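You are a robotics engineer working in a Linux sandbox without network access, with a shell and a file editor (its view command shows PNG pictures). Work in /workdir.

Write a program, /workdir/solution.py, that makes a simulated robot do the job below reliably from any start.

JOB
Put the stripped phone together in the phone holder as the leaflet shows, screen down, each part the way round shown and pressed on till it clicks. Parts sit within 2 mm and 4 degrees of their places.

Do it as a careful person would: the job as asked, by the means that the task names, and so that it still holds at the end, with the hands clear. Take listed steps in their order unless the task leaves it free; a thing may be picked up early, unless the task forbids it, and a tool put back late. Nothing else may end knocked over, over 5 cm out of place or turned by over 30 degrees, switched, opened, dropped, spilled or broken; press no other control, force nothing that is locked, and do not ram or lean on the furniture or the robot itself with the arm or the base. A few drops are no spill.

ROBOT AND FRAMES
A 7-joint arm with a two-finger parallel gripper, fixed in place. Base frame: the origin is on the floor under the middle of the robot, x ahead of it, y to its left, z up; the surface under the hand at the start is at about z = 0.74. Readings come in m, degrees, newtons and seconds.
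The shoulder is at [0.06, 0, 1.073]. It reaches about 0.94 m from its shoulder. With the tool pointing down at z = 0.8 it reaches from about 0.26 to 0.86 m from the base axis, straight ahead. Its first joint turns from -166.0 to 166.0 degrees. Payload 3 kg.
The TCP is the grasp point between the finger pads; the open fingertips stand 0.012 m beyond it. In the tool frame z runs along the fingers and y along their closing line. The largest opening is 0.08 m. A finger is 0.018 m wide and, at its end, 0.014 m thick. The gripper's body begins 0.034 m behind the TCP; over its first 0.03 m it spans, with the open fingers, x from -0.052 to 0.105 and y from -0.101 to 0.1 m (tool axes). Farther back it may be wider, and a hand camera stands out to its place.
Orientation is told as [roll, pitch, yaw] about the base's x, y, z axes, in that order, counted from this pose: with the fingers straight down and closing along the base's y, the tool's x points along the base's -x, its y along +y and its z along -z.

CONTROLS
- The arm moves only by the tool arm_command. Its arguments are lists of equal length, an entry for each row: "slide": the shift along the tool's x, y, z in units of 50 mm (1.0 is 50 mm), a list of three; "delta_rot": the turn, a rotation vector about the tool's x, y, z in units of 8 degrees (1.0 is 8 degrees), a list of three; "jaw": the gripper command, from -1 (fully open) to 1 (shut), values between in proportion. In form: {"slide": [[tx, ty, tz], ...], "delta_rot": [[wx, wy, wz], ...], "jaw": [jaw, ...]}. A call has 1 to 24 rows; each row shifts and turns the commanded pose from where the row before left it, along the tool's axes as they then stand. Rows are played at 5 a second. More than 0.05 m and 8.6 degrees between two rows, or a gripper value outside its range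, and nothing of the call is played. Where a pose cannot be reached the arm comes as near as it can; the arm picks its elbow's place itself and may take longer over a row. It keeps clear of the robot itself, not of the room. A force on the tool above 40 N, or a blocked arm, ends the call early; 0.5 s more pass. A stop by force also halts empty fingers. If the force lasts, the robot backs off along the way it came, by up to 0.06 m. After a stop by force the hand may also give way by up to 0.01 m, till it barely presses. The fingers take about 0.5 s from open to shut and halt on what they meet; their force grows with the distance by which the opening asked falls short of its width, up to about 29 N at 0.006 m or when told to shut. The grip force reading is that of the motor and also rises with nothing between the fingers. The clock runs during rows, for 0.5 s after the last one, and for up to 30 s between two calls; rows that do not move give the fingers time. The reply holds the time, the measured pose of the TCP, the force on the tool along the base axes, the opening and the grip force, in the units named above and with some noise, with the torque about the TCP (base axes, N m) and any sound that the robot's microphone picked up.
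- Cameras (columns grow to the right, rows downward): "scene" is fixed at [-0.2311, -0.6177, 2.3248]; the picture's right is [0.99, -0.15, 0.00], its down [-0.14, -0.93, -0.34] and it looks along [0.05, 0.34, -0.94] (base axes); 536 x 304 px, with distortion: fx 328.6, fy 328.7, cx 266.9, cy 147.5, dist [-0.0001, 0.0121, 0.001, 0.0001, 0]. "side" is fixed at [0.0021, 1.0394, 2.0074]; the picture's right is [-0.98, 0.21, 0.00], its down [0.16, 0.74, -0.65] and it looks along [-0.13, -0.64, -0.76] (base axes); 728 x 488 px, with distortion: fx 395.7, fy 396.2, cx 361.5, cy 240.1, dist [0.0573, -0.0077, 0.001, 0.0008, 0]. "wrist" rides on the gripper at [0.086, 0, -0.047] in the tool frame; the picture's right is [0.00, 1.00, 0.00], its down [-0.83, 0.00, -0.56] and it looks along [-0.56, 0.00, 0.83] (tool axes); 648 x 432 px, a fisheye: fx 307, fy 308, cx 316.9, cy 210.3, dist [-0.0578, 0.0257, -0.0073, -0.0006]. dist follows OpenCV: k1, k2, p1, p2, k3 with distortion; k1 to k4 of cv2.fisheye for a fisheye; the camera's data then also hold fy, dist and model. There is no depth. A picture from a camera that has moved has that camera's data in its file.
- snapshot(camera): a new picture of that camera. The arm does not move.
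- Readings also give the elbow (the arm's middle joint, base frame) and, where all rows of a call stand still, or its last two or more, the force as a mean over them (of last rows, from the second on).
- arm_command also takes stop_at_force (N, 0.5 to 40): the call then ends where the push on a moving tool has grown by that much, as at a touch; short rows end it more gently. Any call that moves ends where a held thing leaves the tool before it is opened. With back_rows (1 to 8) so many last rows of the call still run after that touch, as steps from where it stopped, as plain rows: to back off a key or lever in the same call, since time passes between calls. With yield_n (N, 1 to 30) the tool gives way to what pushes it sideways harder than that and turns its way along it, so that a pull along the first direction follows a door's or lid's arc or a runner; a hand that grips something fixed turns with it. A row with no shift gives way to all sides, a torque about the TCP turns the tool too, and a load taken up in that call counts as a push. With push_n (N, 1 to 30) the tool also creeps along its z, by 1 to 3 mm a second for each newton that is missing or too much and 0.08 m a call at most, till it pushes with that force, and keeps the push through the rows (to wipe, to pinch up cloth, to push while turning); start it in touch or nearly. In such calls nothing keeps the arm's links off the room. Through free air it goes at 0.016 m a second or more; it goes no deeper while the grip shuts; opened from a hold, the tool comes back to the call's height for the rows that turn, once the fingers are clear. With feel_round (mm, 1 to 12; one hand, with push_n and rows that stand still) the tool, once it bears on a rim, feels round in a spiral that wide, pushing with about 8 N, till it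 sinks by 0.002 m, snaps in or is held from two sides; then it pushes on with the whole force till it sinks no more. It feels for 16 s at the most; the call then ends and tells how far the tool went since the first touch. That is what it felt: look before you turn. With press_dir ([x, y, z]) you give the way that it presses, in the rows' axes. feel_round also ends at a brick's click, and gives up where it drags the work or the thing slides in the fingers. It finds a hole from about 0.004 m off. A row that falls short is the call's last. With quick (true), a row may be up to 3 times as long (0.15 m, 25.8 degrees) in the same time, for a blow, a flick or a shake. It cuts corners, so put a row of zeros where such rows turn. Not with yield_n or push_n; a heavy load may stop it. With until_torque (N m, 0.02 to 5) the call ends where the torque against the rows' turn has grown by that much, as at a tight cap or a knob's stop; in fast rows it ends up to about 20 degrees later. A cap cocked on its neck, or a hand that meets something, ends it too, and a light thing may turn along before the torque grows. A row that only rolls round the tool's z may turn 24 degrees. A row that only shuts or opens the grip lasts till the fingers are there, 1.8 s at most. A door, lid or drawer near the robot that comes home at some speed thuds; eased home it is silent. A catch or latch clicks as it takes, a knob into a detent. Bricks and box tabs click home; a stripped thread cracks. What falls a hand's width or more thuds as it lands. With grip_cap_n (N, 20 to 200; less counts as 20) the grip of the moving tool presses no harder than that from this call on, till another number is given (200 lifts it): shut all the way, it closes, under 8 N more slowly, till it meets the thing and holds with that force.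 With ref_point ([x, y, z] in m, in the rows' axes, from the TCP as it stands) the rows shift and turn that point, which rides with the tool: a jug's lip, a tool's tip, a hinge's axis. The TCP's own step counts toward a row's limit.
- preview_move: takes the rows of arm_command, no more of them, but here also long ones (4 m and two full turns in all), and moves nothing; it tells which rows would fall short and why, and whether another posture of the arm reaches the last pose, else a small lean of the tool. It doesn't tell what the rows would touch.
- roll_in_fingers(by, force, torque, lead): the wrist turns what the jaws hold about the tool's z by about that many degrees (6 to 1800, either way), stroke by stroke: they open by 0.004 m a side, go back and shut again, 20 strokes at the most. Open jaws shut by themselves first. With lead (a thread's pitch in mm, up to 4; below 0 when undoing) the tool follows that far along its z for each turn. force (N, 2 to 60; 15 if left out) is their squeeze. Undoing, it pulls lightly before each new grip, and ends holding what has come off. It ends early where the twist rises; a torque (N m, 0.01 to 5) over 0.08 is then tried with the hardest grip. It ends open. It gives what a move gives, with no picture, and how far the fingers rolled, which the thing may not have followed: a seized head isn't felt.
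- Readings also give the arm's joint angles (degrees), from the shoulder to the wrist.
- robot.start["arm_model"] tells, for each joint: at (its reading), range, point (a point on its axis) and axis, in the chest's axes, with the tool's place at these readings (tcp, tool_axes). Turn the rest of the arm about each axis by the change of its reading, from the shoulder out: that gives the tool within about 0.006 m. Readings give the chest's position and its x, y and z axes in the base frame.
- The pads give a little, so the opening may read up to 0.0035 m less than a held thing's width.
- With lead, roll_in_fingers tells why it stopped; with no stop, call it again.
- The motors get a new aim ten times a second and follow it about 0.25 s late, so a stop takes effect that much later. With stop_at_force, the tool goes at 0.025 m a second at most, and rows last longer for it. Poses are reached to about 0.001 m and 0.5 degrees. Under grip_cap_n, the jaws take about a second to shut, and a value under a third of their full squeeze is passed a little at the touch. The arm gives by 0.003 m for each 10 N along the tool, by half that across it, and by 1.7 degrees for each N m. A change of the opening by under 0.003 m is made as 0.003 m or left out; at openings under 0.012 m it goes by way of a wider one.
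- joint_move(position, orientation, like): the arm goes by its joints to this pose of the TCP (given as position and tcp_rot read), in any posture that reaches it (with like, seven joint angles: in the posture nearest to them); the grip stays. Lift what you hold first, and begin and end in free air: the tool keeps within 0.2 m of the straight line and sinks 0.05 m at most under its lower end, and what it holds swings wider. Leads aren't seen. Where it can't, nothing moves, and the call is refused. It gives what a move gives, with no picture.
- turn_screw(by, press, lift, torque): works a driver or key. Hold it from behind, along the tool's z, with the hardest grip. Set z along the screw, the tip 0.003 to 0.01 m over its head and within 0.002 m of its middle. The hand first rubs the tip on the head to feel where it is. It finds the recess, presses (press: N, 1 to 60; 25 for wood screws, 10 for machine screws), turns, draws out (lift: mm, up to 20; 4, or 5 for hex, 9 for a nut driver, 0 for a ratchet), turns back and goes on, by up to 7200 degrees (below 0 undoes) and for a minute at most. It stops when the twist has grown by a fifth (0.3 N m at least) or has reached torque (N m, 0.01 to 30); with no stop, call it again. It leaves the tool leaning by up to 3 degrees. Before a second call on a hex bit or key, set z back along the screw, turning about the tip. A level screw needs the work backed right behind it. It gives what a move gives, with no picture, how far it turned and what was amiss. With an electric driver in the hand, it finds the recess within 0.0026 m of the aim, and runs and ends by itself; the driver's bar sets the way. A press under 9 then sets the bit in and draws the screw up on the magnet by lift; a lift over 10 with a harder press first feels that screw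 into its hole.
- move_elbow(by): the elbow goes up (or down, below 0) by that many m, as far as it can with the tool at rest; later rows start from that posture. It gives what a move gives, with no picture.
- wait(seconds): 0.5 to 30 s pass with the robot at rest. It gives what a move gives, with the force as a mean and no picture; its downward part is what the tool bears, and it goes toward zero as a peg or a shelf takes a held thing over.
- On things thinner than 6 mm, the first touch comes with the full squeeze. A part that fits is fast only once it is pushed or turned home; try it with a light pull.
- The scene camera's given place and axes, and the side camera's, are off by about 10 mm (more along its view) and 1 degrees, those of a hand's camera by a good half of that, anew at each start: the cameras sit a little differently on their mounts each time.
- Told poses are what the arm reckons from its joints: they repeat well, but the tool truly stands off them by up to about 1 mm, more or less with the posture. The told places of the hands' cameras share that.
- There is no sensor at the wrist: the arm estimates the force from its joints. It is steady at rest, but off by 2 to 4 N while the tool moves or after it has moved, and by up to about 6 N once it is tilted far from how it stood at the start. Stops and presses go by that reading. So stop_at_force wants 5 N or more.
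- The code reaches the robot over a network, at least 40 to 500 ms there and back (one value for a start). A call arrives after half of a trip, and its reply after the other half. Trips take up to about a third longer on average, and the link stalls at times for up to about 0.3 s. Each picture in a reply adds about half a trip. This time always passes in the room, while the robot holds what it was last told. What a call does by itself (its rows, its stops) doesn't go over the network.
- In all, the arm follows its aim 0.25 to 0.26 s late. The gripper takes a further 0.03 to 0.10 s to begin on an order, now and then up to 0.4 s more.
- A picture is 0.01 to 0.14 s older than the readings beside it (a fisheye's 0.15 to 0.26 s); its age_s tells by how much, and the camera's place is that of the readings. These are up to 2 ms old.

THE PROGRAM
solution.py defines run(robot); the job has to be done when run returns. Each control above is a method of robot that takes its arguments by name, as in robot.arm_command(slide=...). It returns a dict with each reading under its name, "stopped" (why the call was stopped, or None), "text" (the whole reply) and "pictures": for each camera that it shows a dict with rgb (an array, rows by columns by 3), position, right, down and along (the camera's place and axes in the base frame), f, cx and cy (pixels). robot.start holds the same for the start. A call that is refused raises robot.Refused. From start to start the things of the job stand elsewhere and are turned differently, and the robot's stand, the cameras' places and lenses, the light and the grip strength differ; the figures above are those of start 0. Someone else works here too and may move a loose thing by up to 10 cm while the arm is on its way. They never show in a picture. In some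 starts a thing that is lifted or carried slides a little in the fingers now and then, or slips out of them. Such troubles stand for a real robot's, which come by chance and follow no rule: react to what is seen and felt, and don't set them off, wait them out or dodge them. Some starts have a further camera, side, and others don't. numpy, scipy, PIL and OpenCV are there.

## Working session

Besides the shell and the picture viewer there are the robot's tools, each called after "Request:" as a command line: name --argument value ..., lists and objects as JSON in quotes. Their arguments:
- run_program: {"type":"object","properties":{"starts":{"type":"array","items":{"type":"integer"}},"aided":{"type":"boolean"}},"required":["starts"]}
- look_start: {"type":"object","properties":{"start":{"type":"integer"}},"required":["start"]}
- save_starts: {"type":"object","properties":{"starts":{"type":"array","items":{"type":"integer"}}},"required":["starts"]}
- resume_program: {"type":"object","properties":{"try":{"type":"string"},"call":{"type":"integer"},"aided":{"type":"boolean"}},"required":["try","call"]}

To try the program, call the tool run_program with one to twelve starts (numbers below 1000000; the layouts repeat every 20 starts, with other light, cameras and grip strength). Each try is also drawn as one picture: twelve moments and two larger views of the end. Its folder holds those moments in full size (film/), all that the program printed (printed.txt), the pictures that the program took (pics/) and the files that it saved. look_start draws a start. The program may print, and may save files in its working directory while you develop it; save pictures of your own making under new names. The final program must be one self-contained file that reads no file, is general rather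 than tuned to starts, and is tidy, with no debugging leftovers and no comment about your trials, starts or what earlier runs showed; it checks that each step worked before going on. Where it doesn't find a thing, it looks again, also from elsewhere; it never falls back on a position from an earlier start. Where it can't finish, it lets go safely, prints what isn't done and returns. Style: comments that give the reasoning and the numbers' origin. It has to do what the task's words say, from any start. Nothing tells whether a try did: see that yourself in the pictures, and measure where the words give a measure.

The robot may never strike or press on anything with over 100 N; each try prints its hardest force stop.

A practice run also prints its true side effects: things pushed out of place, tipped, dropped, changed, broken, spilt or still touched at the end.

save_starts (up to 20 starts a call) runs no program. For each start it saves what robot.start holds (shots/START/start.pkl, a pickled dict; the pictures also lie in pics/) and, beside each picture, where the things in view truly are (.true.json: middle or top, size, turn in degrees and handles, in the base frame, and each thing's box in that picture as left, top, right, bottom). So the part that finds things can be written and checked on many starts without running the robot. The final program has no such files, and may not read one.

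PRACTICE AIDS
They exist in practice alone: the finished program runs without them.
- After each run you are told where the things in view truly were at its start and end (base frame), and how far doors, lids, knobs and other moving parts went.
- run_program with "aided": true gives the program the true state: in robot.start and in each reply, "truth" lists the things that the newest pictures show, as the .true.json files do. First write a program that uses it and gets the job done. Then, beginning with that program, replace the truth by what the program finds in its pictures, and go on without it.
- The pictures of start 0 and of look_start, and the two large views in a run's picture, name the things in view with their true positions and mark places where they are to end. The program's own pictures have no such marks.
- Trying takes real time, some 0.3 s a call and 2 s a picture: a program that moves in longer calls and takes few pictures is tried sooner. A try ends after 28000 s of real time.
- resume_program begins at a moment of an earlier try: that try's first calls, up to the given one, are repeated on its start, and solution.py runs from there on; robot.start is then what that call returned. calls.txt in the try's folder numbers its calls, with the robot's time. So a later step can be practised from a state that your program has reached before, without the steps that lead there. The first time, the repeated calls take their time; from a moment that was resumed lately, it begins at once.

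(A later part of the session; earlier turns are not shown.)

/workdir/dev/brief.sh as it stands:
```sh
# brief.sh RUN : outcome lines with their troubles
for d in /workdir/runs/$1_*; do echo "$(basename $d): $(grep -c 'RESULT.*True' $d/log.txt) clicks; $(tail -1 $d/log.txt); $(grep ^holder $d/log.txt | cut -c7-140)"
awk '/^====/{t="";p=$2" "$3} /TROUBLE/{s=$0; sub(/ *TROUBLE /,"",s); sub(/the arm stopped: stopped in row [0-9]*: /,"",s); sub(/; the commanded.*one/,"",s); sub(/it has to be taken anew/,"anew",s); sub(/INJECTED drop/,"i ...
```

Request:
run_program --starts '[312,313,314,315,316,317,318,319,309,329,310,305]' --aided true

```text
start 312: the program ran to its end; ended at 861 s after 537 calls; force stops 0; side effects: none; picture: runs/041_start312/film.png
truly, at the start (base frame, m): phone frame middle [0.602, 0.16, 0.754], turned -23.0 degrees; headphone module middle [0.257, 0.409, 0.753], turned -37.0 degrees; phone main board middle [0.254, 0.514, 0.753], turned -37.0 degrees; square camera middle [0.29, 0.384, 0.754], turned -37.0 degrees; narrow charging board middle [0.322, 0.463, 0.753], turned -37.0 degrees; inner cover middle [0.314, 0.584, 0.753], turned -37.0 degrees; long loudspeaker middle [0.378, 0.536, 0.754], turned -37.0 degrees; flat battery middle [0.638, 0.244, 0.754], turned -23.0 degrees; phone back shell middle [0.675, 0.329, 0.755], turned -23.0 degrees; large parts rest middle [0.638, 0.244, 0.749], turned -23.0 degrees
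truly, at the end (base frame, m): phone frame middle [0.504, 0.385, 0.76], turned -45.0 degrees; phone main board middle [0.483, 0.406, 0.762], turned -45.0 degrees; square camera middle [0.478, 0.41, 0.764], turned -45.0 degrees; narrow charging board middle [0.541, 0.347, 0.763], turned -46.0 degrees; inner cover middle [0.477, 0.411, 0.765], turned -45.0 degrees; long loudspeaker middle [0.542, 0.347, 0.764], turned -45.0 degrees; flat battery middle [0.515, 0.374, 0.763], turned -45.0 degrees; phone back shell middle [0.504, 0.385, 0.764], turned -45.0 degrees; large parts rest middle [0.638, 0.244, 0.749], turned -23.0 degrees; small parts rest middle [0.296, 0.495, 0.748], turned -37.0 degrees; phone leaflet middle [0.732, 0.546, 0.873], turned -45.0 degrees; small plug middle [0.224, 0.628, 0.744], turned -45.0 degrees; worn thumb stick middle [0.844, 0.144, 0.753], turned -45.0 degrees; blue phone middle [0.294, 0.761, 0.769], turned -45.0 degrees
The phone is put together.

start 313: the program ran to its end; ended at 1122 s after 641 calls; force stops 0; side effects: none; picture: runs/041_start313/film.png
truly, at the start (base frame, m): phone frame middle [0.493, 0.348, 0.754], turned -68.0 degrees; coin motor middle [0.181, 0.706, 0.753], turned -48.0 degrees; grilled earpiece middle [0.209, 0.675, 0.753], turned -48.0 degrees; headphone module middle [0.237, 0.644, 0.753], turned -48.0 degrees; phone main board middle [0.254, 0.748, 0.753], turned -48.0 degrees; square camera middle [0.266, 0.613, 0.754], turned -48.0 degrees; narrow charging board middle [0.311, 0.685, 0.753], turned -48.0 degrees; inner cover middle [0.326, 0.806, 0.753], turned -48.0 degrees; long loudspeaker middle [0.38, 0.747, 0.754], turned -48.0 degrees; flat battery middle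 [0.579, 0.383, 0.754], turned -68.0 degrees; phone back shell middle [0.664, 0.417, 0.755], turned -68.0 degrees; charging lead middle [0.084, 0.77, 0.742]; small parts rest middle [0.292, 0.721, 0.748], turned -48.0 degrees; small plug middle [0.189, 0.805, 0.744], turned -45.0 degrees
truly, at the end (base frame, m): phone frame middle [0.469, 0.561, 0.76], turned -45.0 degrees; phone main board middle [0.448, 0.582, 0.762], turned -45.0 degrees; square camera middle [0.443, 0.586, 0.765], turned -45.0 degrees; narrow charging board middle [0.506, 0.524, 0.763], turned -45.0 degrees; inner cover middle [0.442, 0.588, 0.765], turned -45.0 degrees; long loudspeaker middle [0.507, 0.523, 0.764], turned -45.0 degrees; flat battery middle [0.48, 0.55, 0.763], turned -45.0 degrees; phone back shell middle [0.469, 0.561, 0.764], turned -45.0 degrees; large parts rest middle [0.579, 0.383, 0.749], turned -68.0 degrees; small parts rest middle [0.292, 0.721, 0.748], turned -48.0 degrees; phone leaflet middle [0.716, 0.743, 0.873], turned -41.0 degrees; small plug middle [0.189, 0.805, 0.744], turned -45.0 degrees; worn thumb stick middle [0.808, 0.32, 0.753], turned -45.0 degrees; blue phone middle [0.259, 0.938, 0.769], turned -45.0 degrees
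The phone is put together.

start 314: the program ran to its end; ended at 851 s after 512 calls; force stops 0; side effects: none; picture: runs/041_start314/film.png
truly, at the start (base frame, m): phone frame middle [0.632, 0.117, 0.754], turned -39.0 degrees; coin motor middle [0.223, 0.466, 0.753], turned -53.0 degrees; grilled earpiece middle [0.248, 0.432, 0.753], turned -53.0 degrees; headphone module middle [0.274, 0.399, 0.753], turned -53.0 degrees; phone main board middle [0.299, 0.501, 0.753], turned -53.0 degrees; square camera middle [0.299, 0.365, 0.754], turned -53.0 degrees; narrow charging board middle [0.351, 0.433, 0.753], turned -53.0 degrees; inner cover middle [0.375, 0.553, 0.753], turned -53.0 degrees; long loudspeaker middle [0.424, 0.489, 0.754], turned -53.0 degrees; flat battery middle [0.69, 0.188, 0.754], turned -39.0 degrees; phone back shell middle [0.749, 0.259, 0.755], turned -39.0 degrees; large parts rest middle [0.69, 0.188, 0.749], turned -39.0 degrees; small parts rest middle [0.334, 0.471, 0.748], turned -53.0 degrees
truly, at the end (base frame, m): phone frame middle [0.54, 0.349, 0.76], turned -45.0 degrees; phone main board middle [0.519, 0.37, 0.762], turned -44.0 degrees; square camera middle [0.514, 0.374, 0.765], turned -44.0 degrees; narrow charging board middle [0.577, 0.312, 0.763], turned -45.0 degrees; inner cover middle [0.513, 0.376, 0.765], turned -45.0 degrees; long loudspeaker middle [0.577, 0.311, 0.764], turned -45.0 degrees; flat battery middle [0.551, 0.338, 0.763], turned -45.0 degrees; phone back shell middle [0.54, 0.349, 0.764], turned -45.0 degrees; large parts rest middle [0.69, 0.188, 0.749], turned -39.0 degrees; small parts rest middle [0.334, 0.471, 0.748], turned -53.0 degrees; phone leaflet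 middle [0.788, 0.514, 0.873], turned -57.0 degrees; small plug middle [0.26, 0.592, 0.744], turned -45.0 degrees; worn thumb stick middle [0.879, 0.109, 0.753], turned -45.0 degrees; blue phone middle [0.329, 0.726, 0.769], turned -45.0 degrees
The phone is put together.

start 315: the program ran to its end; ended at 768 s after 472 calls; force stops 0; side effects: none; picture: runs/041_start315/film.png
truly, at the start (base frame, m): phone frame middle [0.392, 0.213, 0.754], turned -63.0 degrees; coin motor middle [0.089, 0.563, 0.753], turned -50.0 degrees; grilled earpiece middle [0.116, 0.531, 0.753], turned -50.0 degrees; headphone module middle [0.143, 0.499, 0.753], turned -50.0 degrees; phone main board middle [0.163, 0.603, 0.753], turned -50.0 degrees; square camera middle [0.17, 0.467, 0.754], turned -50.0 degrees; narrow charging board middle [0.218, 0.538, 0.753], turned -50.0 degrees; inner cover middle [0.236, 0.658, 0.753], turned -50.0 degrees; long loudspeaker middle [0.288, 0.597, 0.754], turned -50.0 degrees; flat battery middle [0.474, 0.255, 0.754], turned -63.0 degrees; phone back shell middle [0.556, 0.297, 0.755], turned -63.0 degrees; small parts rest middle [0.199, 0.575, 0.748], turned -50.0 degrees; phone leaflet middle [0.537, 0.606, 0.873], turned -44.0 degrees; large parts rest middle [0.474, 0.255, 0.749], turned -63.0 degrees; small plug middle [0.048, 0.663, 0.744], turned -45.0 degrees
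truly, at the end (base frame, m): phone frame middle [0.327, 0.42, 0.76], turned -45.0 degrees; phone main board middle [0.306, 0.441, 0.762], turned -45.0 degrees; square camera middle [0.302, 0.445, 0.765], turned -45.0 degrees; narrow charging board middle [0.365, 0.383, 0.763], turned -45.0 degrees; inner cover middle [0.301, 0.447, 0.765], turned -45.0 degrees; long loudspeaker middle [0.365, 0.382, 0.764], turned -45.0 degrees; flat battery middle [0.338, 0.409, 0.763], turned -45.0 degrees; phone back shell middle [0.327, 0.42, 0.764], turned -45.0 degrees; small parts rest middle [0.199, 0.575, 0.748], turned -50.0 degrees; large parts rest middle [0.474, 0.255, 0.749], turned -63.0 degrees; phone leaflet middle [0.537, 0.606, 0.873], turned -44.0 degrees; small plug middle [0.048, 0.663, 0.744], turned -45.0 degrees; worn thumb stick middle [0.667, 0.179, 0.753], turned -45.0 degrees; blue phone middle [0.117, 0.796, 0.769], turned -45.0 degrees
The phone is put together.

start 316: the program ran to its end; ended at 1052 s after 509 calls; force stops 0; side effects: none; picture: runs/041_start316/film.png
truly, at the start (base frame, m): phone frame middle [0.523, 0.208, 0.754], turned -40.0 degrees; coin motor middle [0.169, 0.602, 0.753], turned -53.0 degrees; grilled earpiece middle [0.194, 0.568, 0.753], turned -53.0 degrees; headphone module middle [0.22, 0.535, 0.753], turned -53.0 degrees; phone main board middle [0.245, 0.637, 0.753], turned -53.0 degrees; square camera middle [0.245, 0.501, 0.754], turned -53.0 degrees; narrow charging board middle [0.297, 0.569, 0.753], turned -53.0 degrees; inner cover middle [0.322, 0.688, 0.753], turned -53.0 degrees; long loudspeaker middle [0.37, 0.624, 0.754], turned -53.0 degrees; flat battery middle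 [0.582, 0.278, 0.754], turned -40.0 degrees; phone back shell middle [0.642, 0.349, 0.755], turned -40.0 degrees; small parts rest middle [0.28, 0.607, 0.748], turned -53.0 degrees
truly, at the end (base frame, m): phone frame middle [0.434, 0.455, 0.76], turned -45.0 degrees; phone main board middle [0.413, 0.476, 0.762], turned -45.0 degrees; square camera middle [0.408, 0.48, 0.765], turned -46.0 degrees; narrow charging board middle [0.471, 0.418, 0.763], turned -44.0 degrees; inner cover middle [0.407, 0.481, 0.765], turned -45.0 degrees; long loudspeaker middle [0.471, 0.417, 0.764], turned -45.0 degrees; flat battery middle [0.445, 0.444, 0.763], turned -45.0 degrees; phone back shell middle [0.434, 0.455, 0.764], turned -45.0 degrees; small parts rest middle [0.28, 0.607, 0.748], turned -53.0 degrees; large parts rest middle [0.582, 0.278, 0.749], turned -40.0 degrees; phone leaflet middle [0.67, 0.652, 0.873], turned -33.0 degrees; small plug middle [0.154, 0.698, 0.744], turned -45.0 degrees; worn thumb stick middle [0.773, 0.214, 0.753], turned -45.0 degrees; blue phone middle [0.223, 0.832, 0.769], turned -45.0 degrees
The phone is put together.

start 317: the program ran to its end; ended at 1019 s after 612 calls; force stops 0; side effects: none; picture: runs/041_start317/film.png
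truly, at the start (base frame, m): phone frame middle [0.488, 0.357, 0.754], turned -71.0 degrees; coin motor middle [0.193, 0.703, 0.753], turned -46.0 degrees; grilled earpiece middle [0.223, 0.673, 0.753], turned -46.0 degrees; headphone module middle [0.252, 0.643, 0.753], turned -46.0 degrees; phone main board middle [0.265, 0.747, 0.753], turned -46.0 degrees; square camera middle [0.281, 0.613, 0.754], turned -46.0 degrees; narrow charging board middle [0.324, 0.687, 0.753], turned -46.0 degrees; inner cover middle [0.334, 0.808, 0.753], turned -46.0 degrees; long loudspeaker middle [0.39, 0.751, 0.754], turned -46.0 degrees; flat battery middle [0.575, 0.387, 0.754], turned -71.0 degrees; phone back shell middle [0.662, 0.417, 0.755], turned -71.0 degrees; large parts rest middle [0.575, 0.387, 0.749], turned -71.0 degrees
truly, at the end (base frame, m): phone frame middle [0.469, 0.561, 0.76], turned -45.0 degrees; phone main board middle [0.448, 0.582, 0.762], turned -45.0 degrees; square camera middle [0.443, 0.586, 0.765], turned -45.0 degrees; narrow charging board middle [0.506, 0.524, 0.763], turned -45.0 degrees; inner cover middle [0.442, 0.588, 0.765], turned -45.0 degrees; long loudspeaker middle [0.506, 0.524, 0.764], turned -45.0 degrees; flat battery middle [0.48, 0.55, 0.763], turned -45.0 degrees; phone back shell middle [0.469, 0.561, 0.764], turned -45.0 degrees; large parts rest middle [0.575, 0.387, 0.749], turned -71.0 degrees; small parts rest middle [0.303, 0.722, 0.748], turned -46.0 degrees; phone leaflet middle [0.662, 0.764, 0.873], turned -50.0 degrees; small plug middle [0.189, 0.805, 0.744], turned -45.0 degrees; worn thumb stick middle [0.808, 0.32, 0.753], turned -45.0 degrees; blue phone middle [0.259, 0.938, 0.769], turned -45.0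 degrees
The phone is put together.

start 318: the program ran to its end; ended at 990 s after 495 calls; force stops 0; side effects: none; picture: runs/041_start318/film.png
truly, at the start (base frame, m): phone frame middle [0.607, 0.298, 0.754], turned -45.0 degrees; coin motor middle [0.204, 0.576, 0.753], turned -39.0 degrees; grilled earpiece middle [0.237, 0.55, 0.753], turned -39.0 degrees; headphone module middle [0.27, 0.524, 0.753], turned -39.0 degrees; phone main board middle [0.27, 0.629, 0.753], turned -39.0 degrees; square camera middle [0.303, 0.498, 0.754], turned -39.0 degrees; narrow charging board middle [0.336, 0.576, 0.753], turned -39.0 degrees; inner cover middle [0.331, 0.698, 0.753], turned -39.0 degrees; long loudspeaker middle [0.394, 0.648, 0.754], turned -39.0 degrees; flat battery middle [0.671, 0.363, 0.754], turned -45.0 degrees; phone back shell middle [0.736, 0.429, 0.755], turned -45.0 degrees
truly, at the end (base frame, m): phone frame middle [0.504, 0.526, 0.76], turned -45.0 degrees; phone main board middle [0.483, 0.547, 0.762], turned -44.0 degrees; square camera middle [0.478, 0.551, 0.764], turned -46.0 degrees; narrow charging board middle [0.541, 0.489, 0.763], turned -44.0 degrees; inner cover middle [0.477, 0.553, 0.765], turned -44.0 degrees; long loudspeaker middle [0.542, 0.489, 0.764], turned -45.0 degrees; flat battery middle [0.515, 0.515, 0.763], turned -45.0 degrees; phone back shell middle [0.504, 0.526, 0.764], turned -45.0 degrees; small parts rest middle [0.311, 0.609, 0.748], turned -39.0 degrees; large parts rest middle [0.671, 0.363, 0.749], turned -45.0 degrees; phone leaflet middle [0.645, 0.798, 0.873], turned -60.0 degrees; small plug middle [0.224, 0.769, 0.744], turned -45.0 degrees; worn thumb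 stick middle [0.843, 0.285, 0.753], turned -45.0 degrees; blue phone middle [0.294, 0.902, 0.769], turned -45.0 degrees
The phone is put together.

start 319: the program ran to its end; ended at 1040 s after 503 calls; force stops 0; side effects: none; picture: runs/041_start319/film.png
truly, at the start (base frame, m): phone frame middle [0.612, 0.197, 0.754], turned -37.0 degrees; coin motor middle [0.292, 0.561, 0.753], turned -56.0 degrees; grilled earpiece middle [0.315, 0.526, 0.753], turned -56.0 degrees; headphone module middle [0.338, 0.491, 0.753], turned -56.0 degrees; phone main board middle [0.37, 0.592, 0.753], turned -56.0 degrees; square camera middle [0.361, 0.457, 0.754], turned -56.0 degrees; narrow charging board middle [0.417, 0.521, 0.753], turned -56.0 degrees; inner cover middle [0.449, 0.639, 0.753], turned -56.0 degrees; long loudspeaker middle [0.494, 0.572, 0.754], turned -56.0 degrees; flat battery middle [0.667, 0.271, 0.754], turned -37.0 degrees; phone back shell middle [0.721, 0.345, 0.755], turned -37.0 degrees; small parts rest middle [0.403, 0.56, 0.748], turned -56.0 degrees; small plug middle [0.26, 0.663, 0.744], turned -45.0 degrees; charging lead middle [0.154, 0.628, 0.742]; large plug middle [0.19, 0.735, 0.744], turned -45.0 degrees; blue phone middle [0.329, 0.796, 0.769], turned -45.0 degrees
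truly, at the end (base frame, m): phone frame middle [0.54, 0.42, 0.76], turned -45.0 degrees; phone main board middle [0.518, 0.441, 0.762], turned -45.0 degrees; square camera middle [0.514, 0.445, 0.765], turned -46.0 degrees; narrow charging board middle [0.577, 0.383, 0.763], turned -45.0 degrees; inner cover middle [0.513, 0.446, 0.765], turned -45.0 degrees; long loudspeaker middle [0.577, 0.382, 0.764], turned -45.0 degrees; flat battery middle [0.551, 0.409, 0.763], turned -45.0 degrees; phone back shell middle [0.54, 0.42, 0.764], turned -45.0 degrees; large parts rest middle [0.667, 0.271, 0.749], turned -37.0 degrees; small parts rest middle [0.403, 0.56, 0.748], turned -56.0 degrees; phone leaflet middle [0.703, 0.69, 0.873], turned -57.0 degrees; small plug middle [0.26, 0.663, 0.744], turned -45.0 degrees; worn thumb stick middle [0.879, 0.179, 0.753], turned -45.0 degrees; blue phone middle [0.329, 0.796, 0.769], turned -45.0 degrees
The phone is put together.

start 309: the program ran to its end; ended at 815 s after 497 calls; force stops 0; side effects: none; picture: runs/041_start309/film.png
truly, at the start (base frame, m): phone frame middle [0.624, 0.264, 0.754], turned -53.0 degrees; phone main board middle [0.361, 0.612, 0.753], turned -61.0 degrees; narrow charging board middle [0.402, 0.538, 0.753], turned -61.0 degrees; inner cover middle [0.444, 0.652, 0.753], turned -61.0 degrees; long loudspeaker middle [0.483, 0.582, 0.754], turned -61.0 degrees; flat battery middle [0.698, 0.319, 0.754], turned -53.0 degrees; phone back shell middle [0.772, 0.374, 0.755], turned -53.0 degrees; charging lead middle [0.19, 0.664, 0.742]
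truly, at the end (base frame, m): phone frame middle [0.575, 0.455, 0.76], turned -45.0 degrees; phone main board middle [0.554, 0.476, 0.762], turned -45.0 degrees; square camera middle [0.549, 0.48, 0.765], turned -46.0 degrees; inner cover middle [0.549, 0.481, 0.765], turned -45.0 degrees; long loudspeaker middle [0.613, 0.417, 0.764], turned -46.0 degrees; flat battery middle [0.586, 0.444, 0.763], turned -45.0 degrees; phone back shell middle [0.575, 0.455, 0.764], turned -45.0 degrees; large parts rest middle [0.698, 0.319, 0.749], turned -53.0 degrees; small parts rest middle [0.392, 0.577, 0.748], turned -61.0 degrees; phone leaflet middle [0.756, 0.714, 0.873], turned -36.0 degrees; small plug middle [0.295, 0.698, 0.744], turned -45.0 degrees; worn thumb stick middle [0.914, 0.214, 0.753], turned -45.0 degrees; blue phone middle [0.365, 0.832, 0.769], turned -45.0 degrees
The phone is put together.

start 329: the program ran to its end; ended at 972 s after 491 calls; force stops 0; side effects: none; picture: runs/041_start329/film.png
truly, at the start (base frame, m): phone frame middle [0.624, 0.264, 0.754], turned -53.0 degrees; phone main board middle [0.361, 0.612, 0.753], turned -61.0 degrees; square camera middle [0.341, 0.478, 0.754], turned -61.0 degrees; narrow charging board middle [0.402, 0.538, 0.753], turned -61.0 degrees; inner cover middle [0.444, 0.652, 0.753], turned -61.0 degrees; long loudspeaker middle [0.483, 0.582, 0.754], turned -61.0 degrees; flat battery middle [0.698, 0.319, 0.754], turned -53.0 degrees; phone back shell middle [0.771, 0.374, 0.755], turned -53.0 degrees; large parts rest middle [0.698, 0.319, 0.749], turned -53.0 degrees
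truly, at the end (base frame, m): phone frame middle [0.575, 0.455, 0.76], turned -45.0 degrees; phone main board middle [0.553, 0.477, 0.762], turned -45.0 degrees; square camera middle [0.549, 0.481, 0.765], turned -46.0 degrees; narrow charging board middle [0.612, 0.418, 0.763], turned -44.0 degrees; inner cover middle [0.548, 0.482, 0.765], turned -45.0 degrees; long loudspeaker middle [0.612, 0.418, 0.764], turned -45.0 degrees; flat battery middle [0.586, 0.444, 0.763], turned -45.0 degrees; phone back shell middle [0.575, 0.455, 0.764], turned -45.0 degrees; large parts rest middle [0.698, 0.319, 0.749], turned -53.0 degrees; small parts rest middle [0.392, 0.578, 0.748], turned -61.0 degrees; phone leaflet middle [0.756, 0.715, 0.873], turned -36.0 degrees; small plug middle [0.295, 0.699, 0.744], turned -45.0 degrees; worn thumb stick middle [0.914, 0.215, 0.753], turned -45.0 degrees; blue phone middle [0.365, 0.832, 0.769], turned -45.0 degrees
The phone is put together.

start 310: the program ran to its end; ended at 949 s after 512 calls; force stops 0; side effects: none; picture: runs/041_start310/film.png
truly, at the start (base frame, m): phone frame middle [0.644, 0.143, 0.754], turned -32.0 degrees; coin motor middle [0.301, 0.541, 0.753], turned -60.0 degrees; grilled earpiece middle [0.322, 0.505, 0.753], turned -60.0 degrees; headphone module middle [0.343, 0.468, 0.753], turned -60.0 degrees; phone main board middle [0.381, 0.567, 0.753], turned -60.0 degrees; square camera middle [0.364, 0.432, 0.754], turned -60.0 degrees; narrow charging board middle [0.423, 0.493, 0.753], turned -60.0 degrees; inner cover middle [0.463, 0.609, 0.753], turned -60.0 degrees; long loudspeaker middle [0.503, 0.539, 0.754], turned -60.0 degrees; flat battery middle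 [0.692, 0.221, 0.754], turned -32.0 degrees; phone back shell middle [0.741, 0.299, 0.755], turned -32.0 degrees
truly, at the end (base frame, m): phone frame middle [0.575, 0.384, 0.76], turned -45.0 degrees; phone main board middle [0.554, 0.406, 0.762], turned -44.0 degrees; square camera middle [0.549, 0.41, 0.765], turned -45.0 degrees; narrow charging board middle [0.612, 0.347, 0.763], turned -46.0 degrees; inner cover middle [0.548, 0.411, 0.765], turned -45.0 degrees; long loudspeaker middle [0.612, 0.347, 0.764], turned -45.0 degrees; flat battery middle [0.586, 0.374, 0.763], turned -45.0 degrees; phone back shell middle [0.575, 0.384, 0.764], turned -45.0 degrees; large parts rest middle [0.692, 0.221, 0.749], turned -32.0 degrees; small parts rest middle [0.412, 0.533, 0.748], turned -60.0 degrees; phone leaflet middle [0.85, 0.524, 0.873], turned -58.0 degrees; small plug middle [0.295, 0.628, 0.744], turned -45.0 degrees; worn thumb stick middle [0.914, 0.144, 0.753], turned -45.0 degrees; blue phone middle [0.365, 0.761, 0.769], turned -45.0 degrees
The phone is put together.

start 305: the program ran to its end; ended at 853 s after 508 calls; force stops 0; side effects: none; picture: runs/041_start305/film.png
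truly, at the start (base frame, m): phone frame middle [0.542, 0.262, 0.754], turned -68.0 degrees; coin motor middle [0.234, 0.641, 0.753], turned -57.0 degrees; grilled earpiece middle [0.257, 0.606, 0.753], turned -57.0 degrees; headphone module middle [0.28, 0.571, 0.753], turned -57.0 degrees; phone main board middle [0.313, 0.671, 0.753], turned -57.0 degrees; square camera middle [0.302, 0.535, 0.754], turned -57.0 degrees; narrow charging board middle [0.359, 0.599, 0.753], turned -57.0 degrees; inner cover middle [0.392, 0.717, 0.753], turned -57.0 degrees; long loudspeaker middle [0.436, 0.649, 0.754], turned -57.0 degrees; flat battery middle [0.627, 0.297, 0.754], turned -68.0 degrees; phone back shell middle [0.712, 0.331, 0.755], turned -68.0 degrees
truly, at the end (base frame, m): phone frame middle [0.469, 0.49, 0.76], turned -45.0 degrees; phone main board middle [0.448, 0.512, 0.762], turned -45.0 degrees; square camera middle [0.443, 0.516, 0.764], turned -45.0 degrees; narrow charging board middle [0.506, 0.453, 0.763], turned -45.0 degrees; inner cover middle [0.442, 0.517, 0.765], turned -45.0 degrees; long loudspeaker middle [0.507, 0.453, 0.764], turned -44.0 degrees; flat battery middle [0.48, 0.479, 0.763], turned -45.0 degrees; phone back shell middle [0.469, 0.49, 0.764], turned -45.0 degrees; small parts rest middle [0.345, 0.638, 0.748], turned -57.0 degrees; large parts rest middle [0.627, 0.297, 0.749], turned -68.0 degrees; phone leaflet middle [0.699, 0.706, 0.873], turned -55.0 degrees; small plug middle [0.189, 0.734, 0.744], turned -45.0 degrees; worn thumb stick middle [0.808, 0.25, 0.753], turned -45.0 degrees; blue phone middle [0.259, 0.867, 0.769], turned -45.0 degrees
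The phone is put together.
```

```bash
cd /workdir && bash dev/brief.sh 041 1 | cut -c1-220
```

```text
041_start305: 10 clicks; calls 508 time 884;  [469.0 489.8 740.3 | -45.1 0.0 0.0] felt - seen -0.1 10.7:1 9.8:1 8.8:2 6.9:2 6.9:3 6.9:6 6.9:8 
041_start309: 10 clicks; calls 497 time 812;  [575.1 454.4 740.7 | -45.2 0.0 0.0] felt - seen -0.4 11.5:0 10.6:0 8.3:0 7.4:0 6.7:1 6.6:3 6.6:7 6.6:9 
041_start310: 10 clicks; calls 512 time 925;  [574.2 384.3 740.2 | -44.9 0.0 0.0] felt - seen 0.4 10.8:-0 9.9:-1 8.6:-1 7.7:-1 7.5:4 7.5:6 7.5:8 
041_start312: 10 clicks; calls 537 time 935;  [503.6 384.4 740.3 | -45.0 0.0 0.0] felt - seen 0.4 10.6:-0 9.7:1 8.8:1 7.4:3 7.4:6 7.4:8 
  coin motor | it has not gone home 228
041_start313: 10 clicks; calls 641 time 1119;  [468.0 560.2 739.8 | -45.0 0.0 0.0] felt - seen -0.7 11.1:0 9.1:1 8.0:0 7.3:0 6.3:1 6.3:5 6.3:7 6.3:9 
  inner cover | anew 367
  loudspeaker 434 | anew 453 | anew 493
041_start314: 10 clicks; calls 512 time 842;  [539.4 348.7 740.7 | -45.1 0.0 0.0] felt - seen 0.4 11.2:0 10.1:0 8.0:1 7.5:2 7.5:4 7.5:6 7.5:11 
041_start315: 10 clicks; calls 472 time 846;  [326.8 419.9 740.9 | -44.9 0.0 0.0] felt - seen 0.5 10.8:0 10.1:1 9.0:0 7.6:3 7.6:4 7.6:9 
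041_start316: 10 clicks; calls 509 time 976;  [433.7 455.7 741.7 | -45.0 0.0 0.0] felt - seen 1.1 11.4:0 9.3:1 8.4:2 8.1:3 8.1:6 8.1:8 
041_start317: 10 clicks; calls 612 time 1003;  [468.6 560.8 740.4 | -44.9 0.0 0.0] felt - seen -0.1 10.7:1 9.5:1 8.5:1 7.5:1 6.9:3 6.9:5 6.9:7 6.9:11 
  inner cover | anew 367
  loudspeaker 446 | anew 464
041_start318: 10 clicks; calls 495 time 934;  [503.9 525.9 740.8 | -45.1 0.0 0.0] felt - seen 0.2 11.4:0 10.3:2 8.2:1 7.4:0 7.2:2 7.2:5 7.2:7 7.2:9 
041_start319: 10 clicks; calls 503 time 982;  [539.3 419.7 740.7 | -44.9 0.0 0.0] felt - seen 0.4 10.5:1 9.4:1 8.6:1 7.4:3 7.4:4 7.4:8 
041_start329: 10 clicks; calls 491 time 954;  [573.3 455.5 740.6 | -45.0 0.0 0.0] felt - seen -0.5 11.1:-1 9.8:-1 9.0:-1 7.9:-1 6.5:1 6.5:2 6.5:6 6.5:8 
```

```bash
cd /workdir && sed -n '/==== coin/,/==== main/p' runs/041_start312/log.txt | cut -c1-150
```

```text
==== coin motor 185
      truth phone frame [504, 385, 760] (-45.0, 0)
      truth grilled earpiece [467, 422, 763] (-44.0, 0)
      truth headphone module [478, 434, 763] (-46.0, 0)
  inspect [-275.6 -167.9 10.3 | 7.3 0.0 0.0] [-275.4 -168.0 9.5 | 7.3 -0.0 0.0] 0.85
  recognised ('[-275.4 -168.4 11.0 | 7.3 0.0 -0.1]', '0.85') 1.56
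  grip 90 [-0.0 0.0 -0.2 | 90.0 0.0 0.0] opening 19.0 True spare 316
  descent 4.0:-0 0.8:1 -0.0:0  [-0.21  0.1   0.02]
  gripped 9.8 of 11.0, 17 N, load 1
  in hand [ 0.08  0.02 -0.43] [-0.33  0.25 -0.  ] 0.97
      truth coin motor [455, 411, 782] (-44.0, 0)
  watch [ 0.15 -0.02 -0.35] [ 3.18  0.01 -0.  ] 0.84 opening 9.8
  holder at hover [ 0.09 -0.12  0.09  0.    0.    0.02] 0.82
  down [-0.23 -0.25 -1.46 -0.3   0.1   0.09] 10.8:3 9.7:2 8.9:2 7.7:3 7.5:6 
      truth phone frame [504, 384, 760] (-45.0, 0)
      truth coin motor [454, 410, 765] (-44.0, 0)
  watch [ 0.11 -0.    0.08] [-1.87 -0.16 -0.  ] 0.94 opening 9.8
  press 2.4:1 1.4:1 -0.1:1 -1.3:1 -2.5:1 -3.2:2 -4.3:2 -4.3:5 -4.4:8 -4.5:10 -4.6:12 -4.8:14
  RESULT coin motor proud -4.8 False
  TROUBLE it has not gone home 228
      #240 arm_command: heard: snap
  square 9.700000000000001 [ 0.12 -0.03  1.2 ] 4.7:1 3.8:1* 
  press 2.5:-0 1.7:1 0.1:3 0.1:4 0.0:6 -0.1:10
  RESULT coin motor proud -0.1 True
==== main board 251
```

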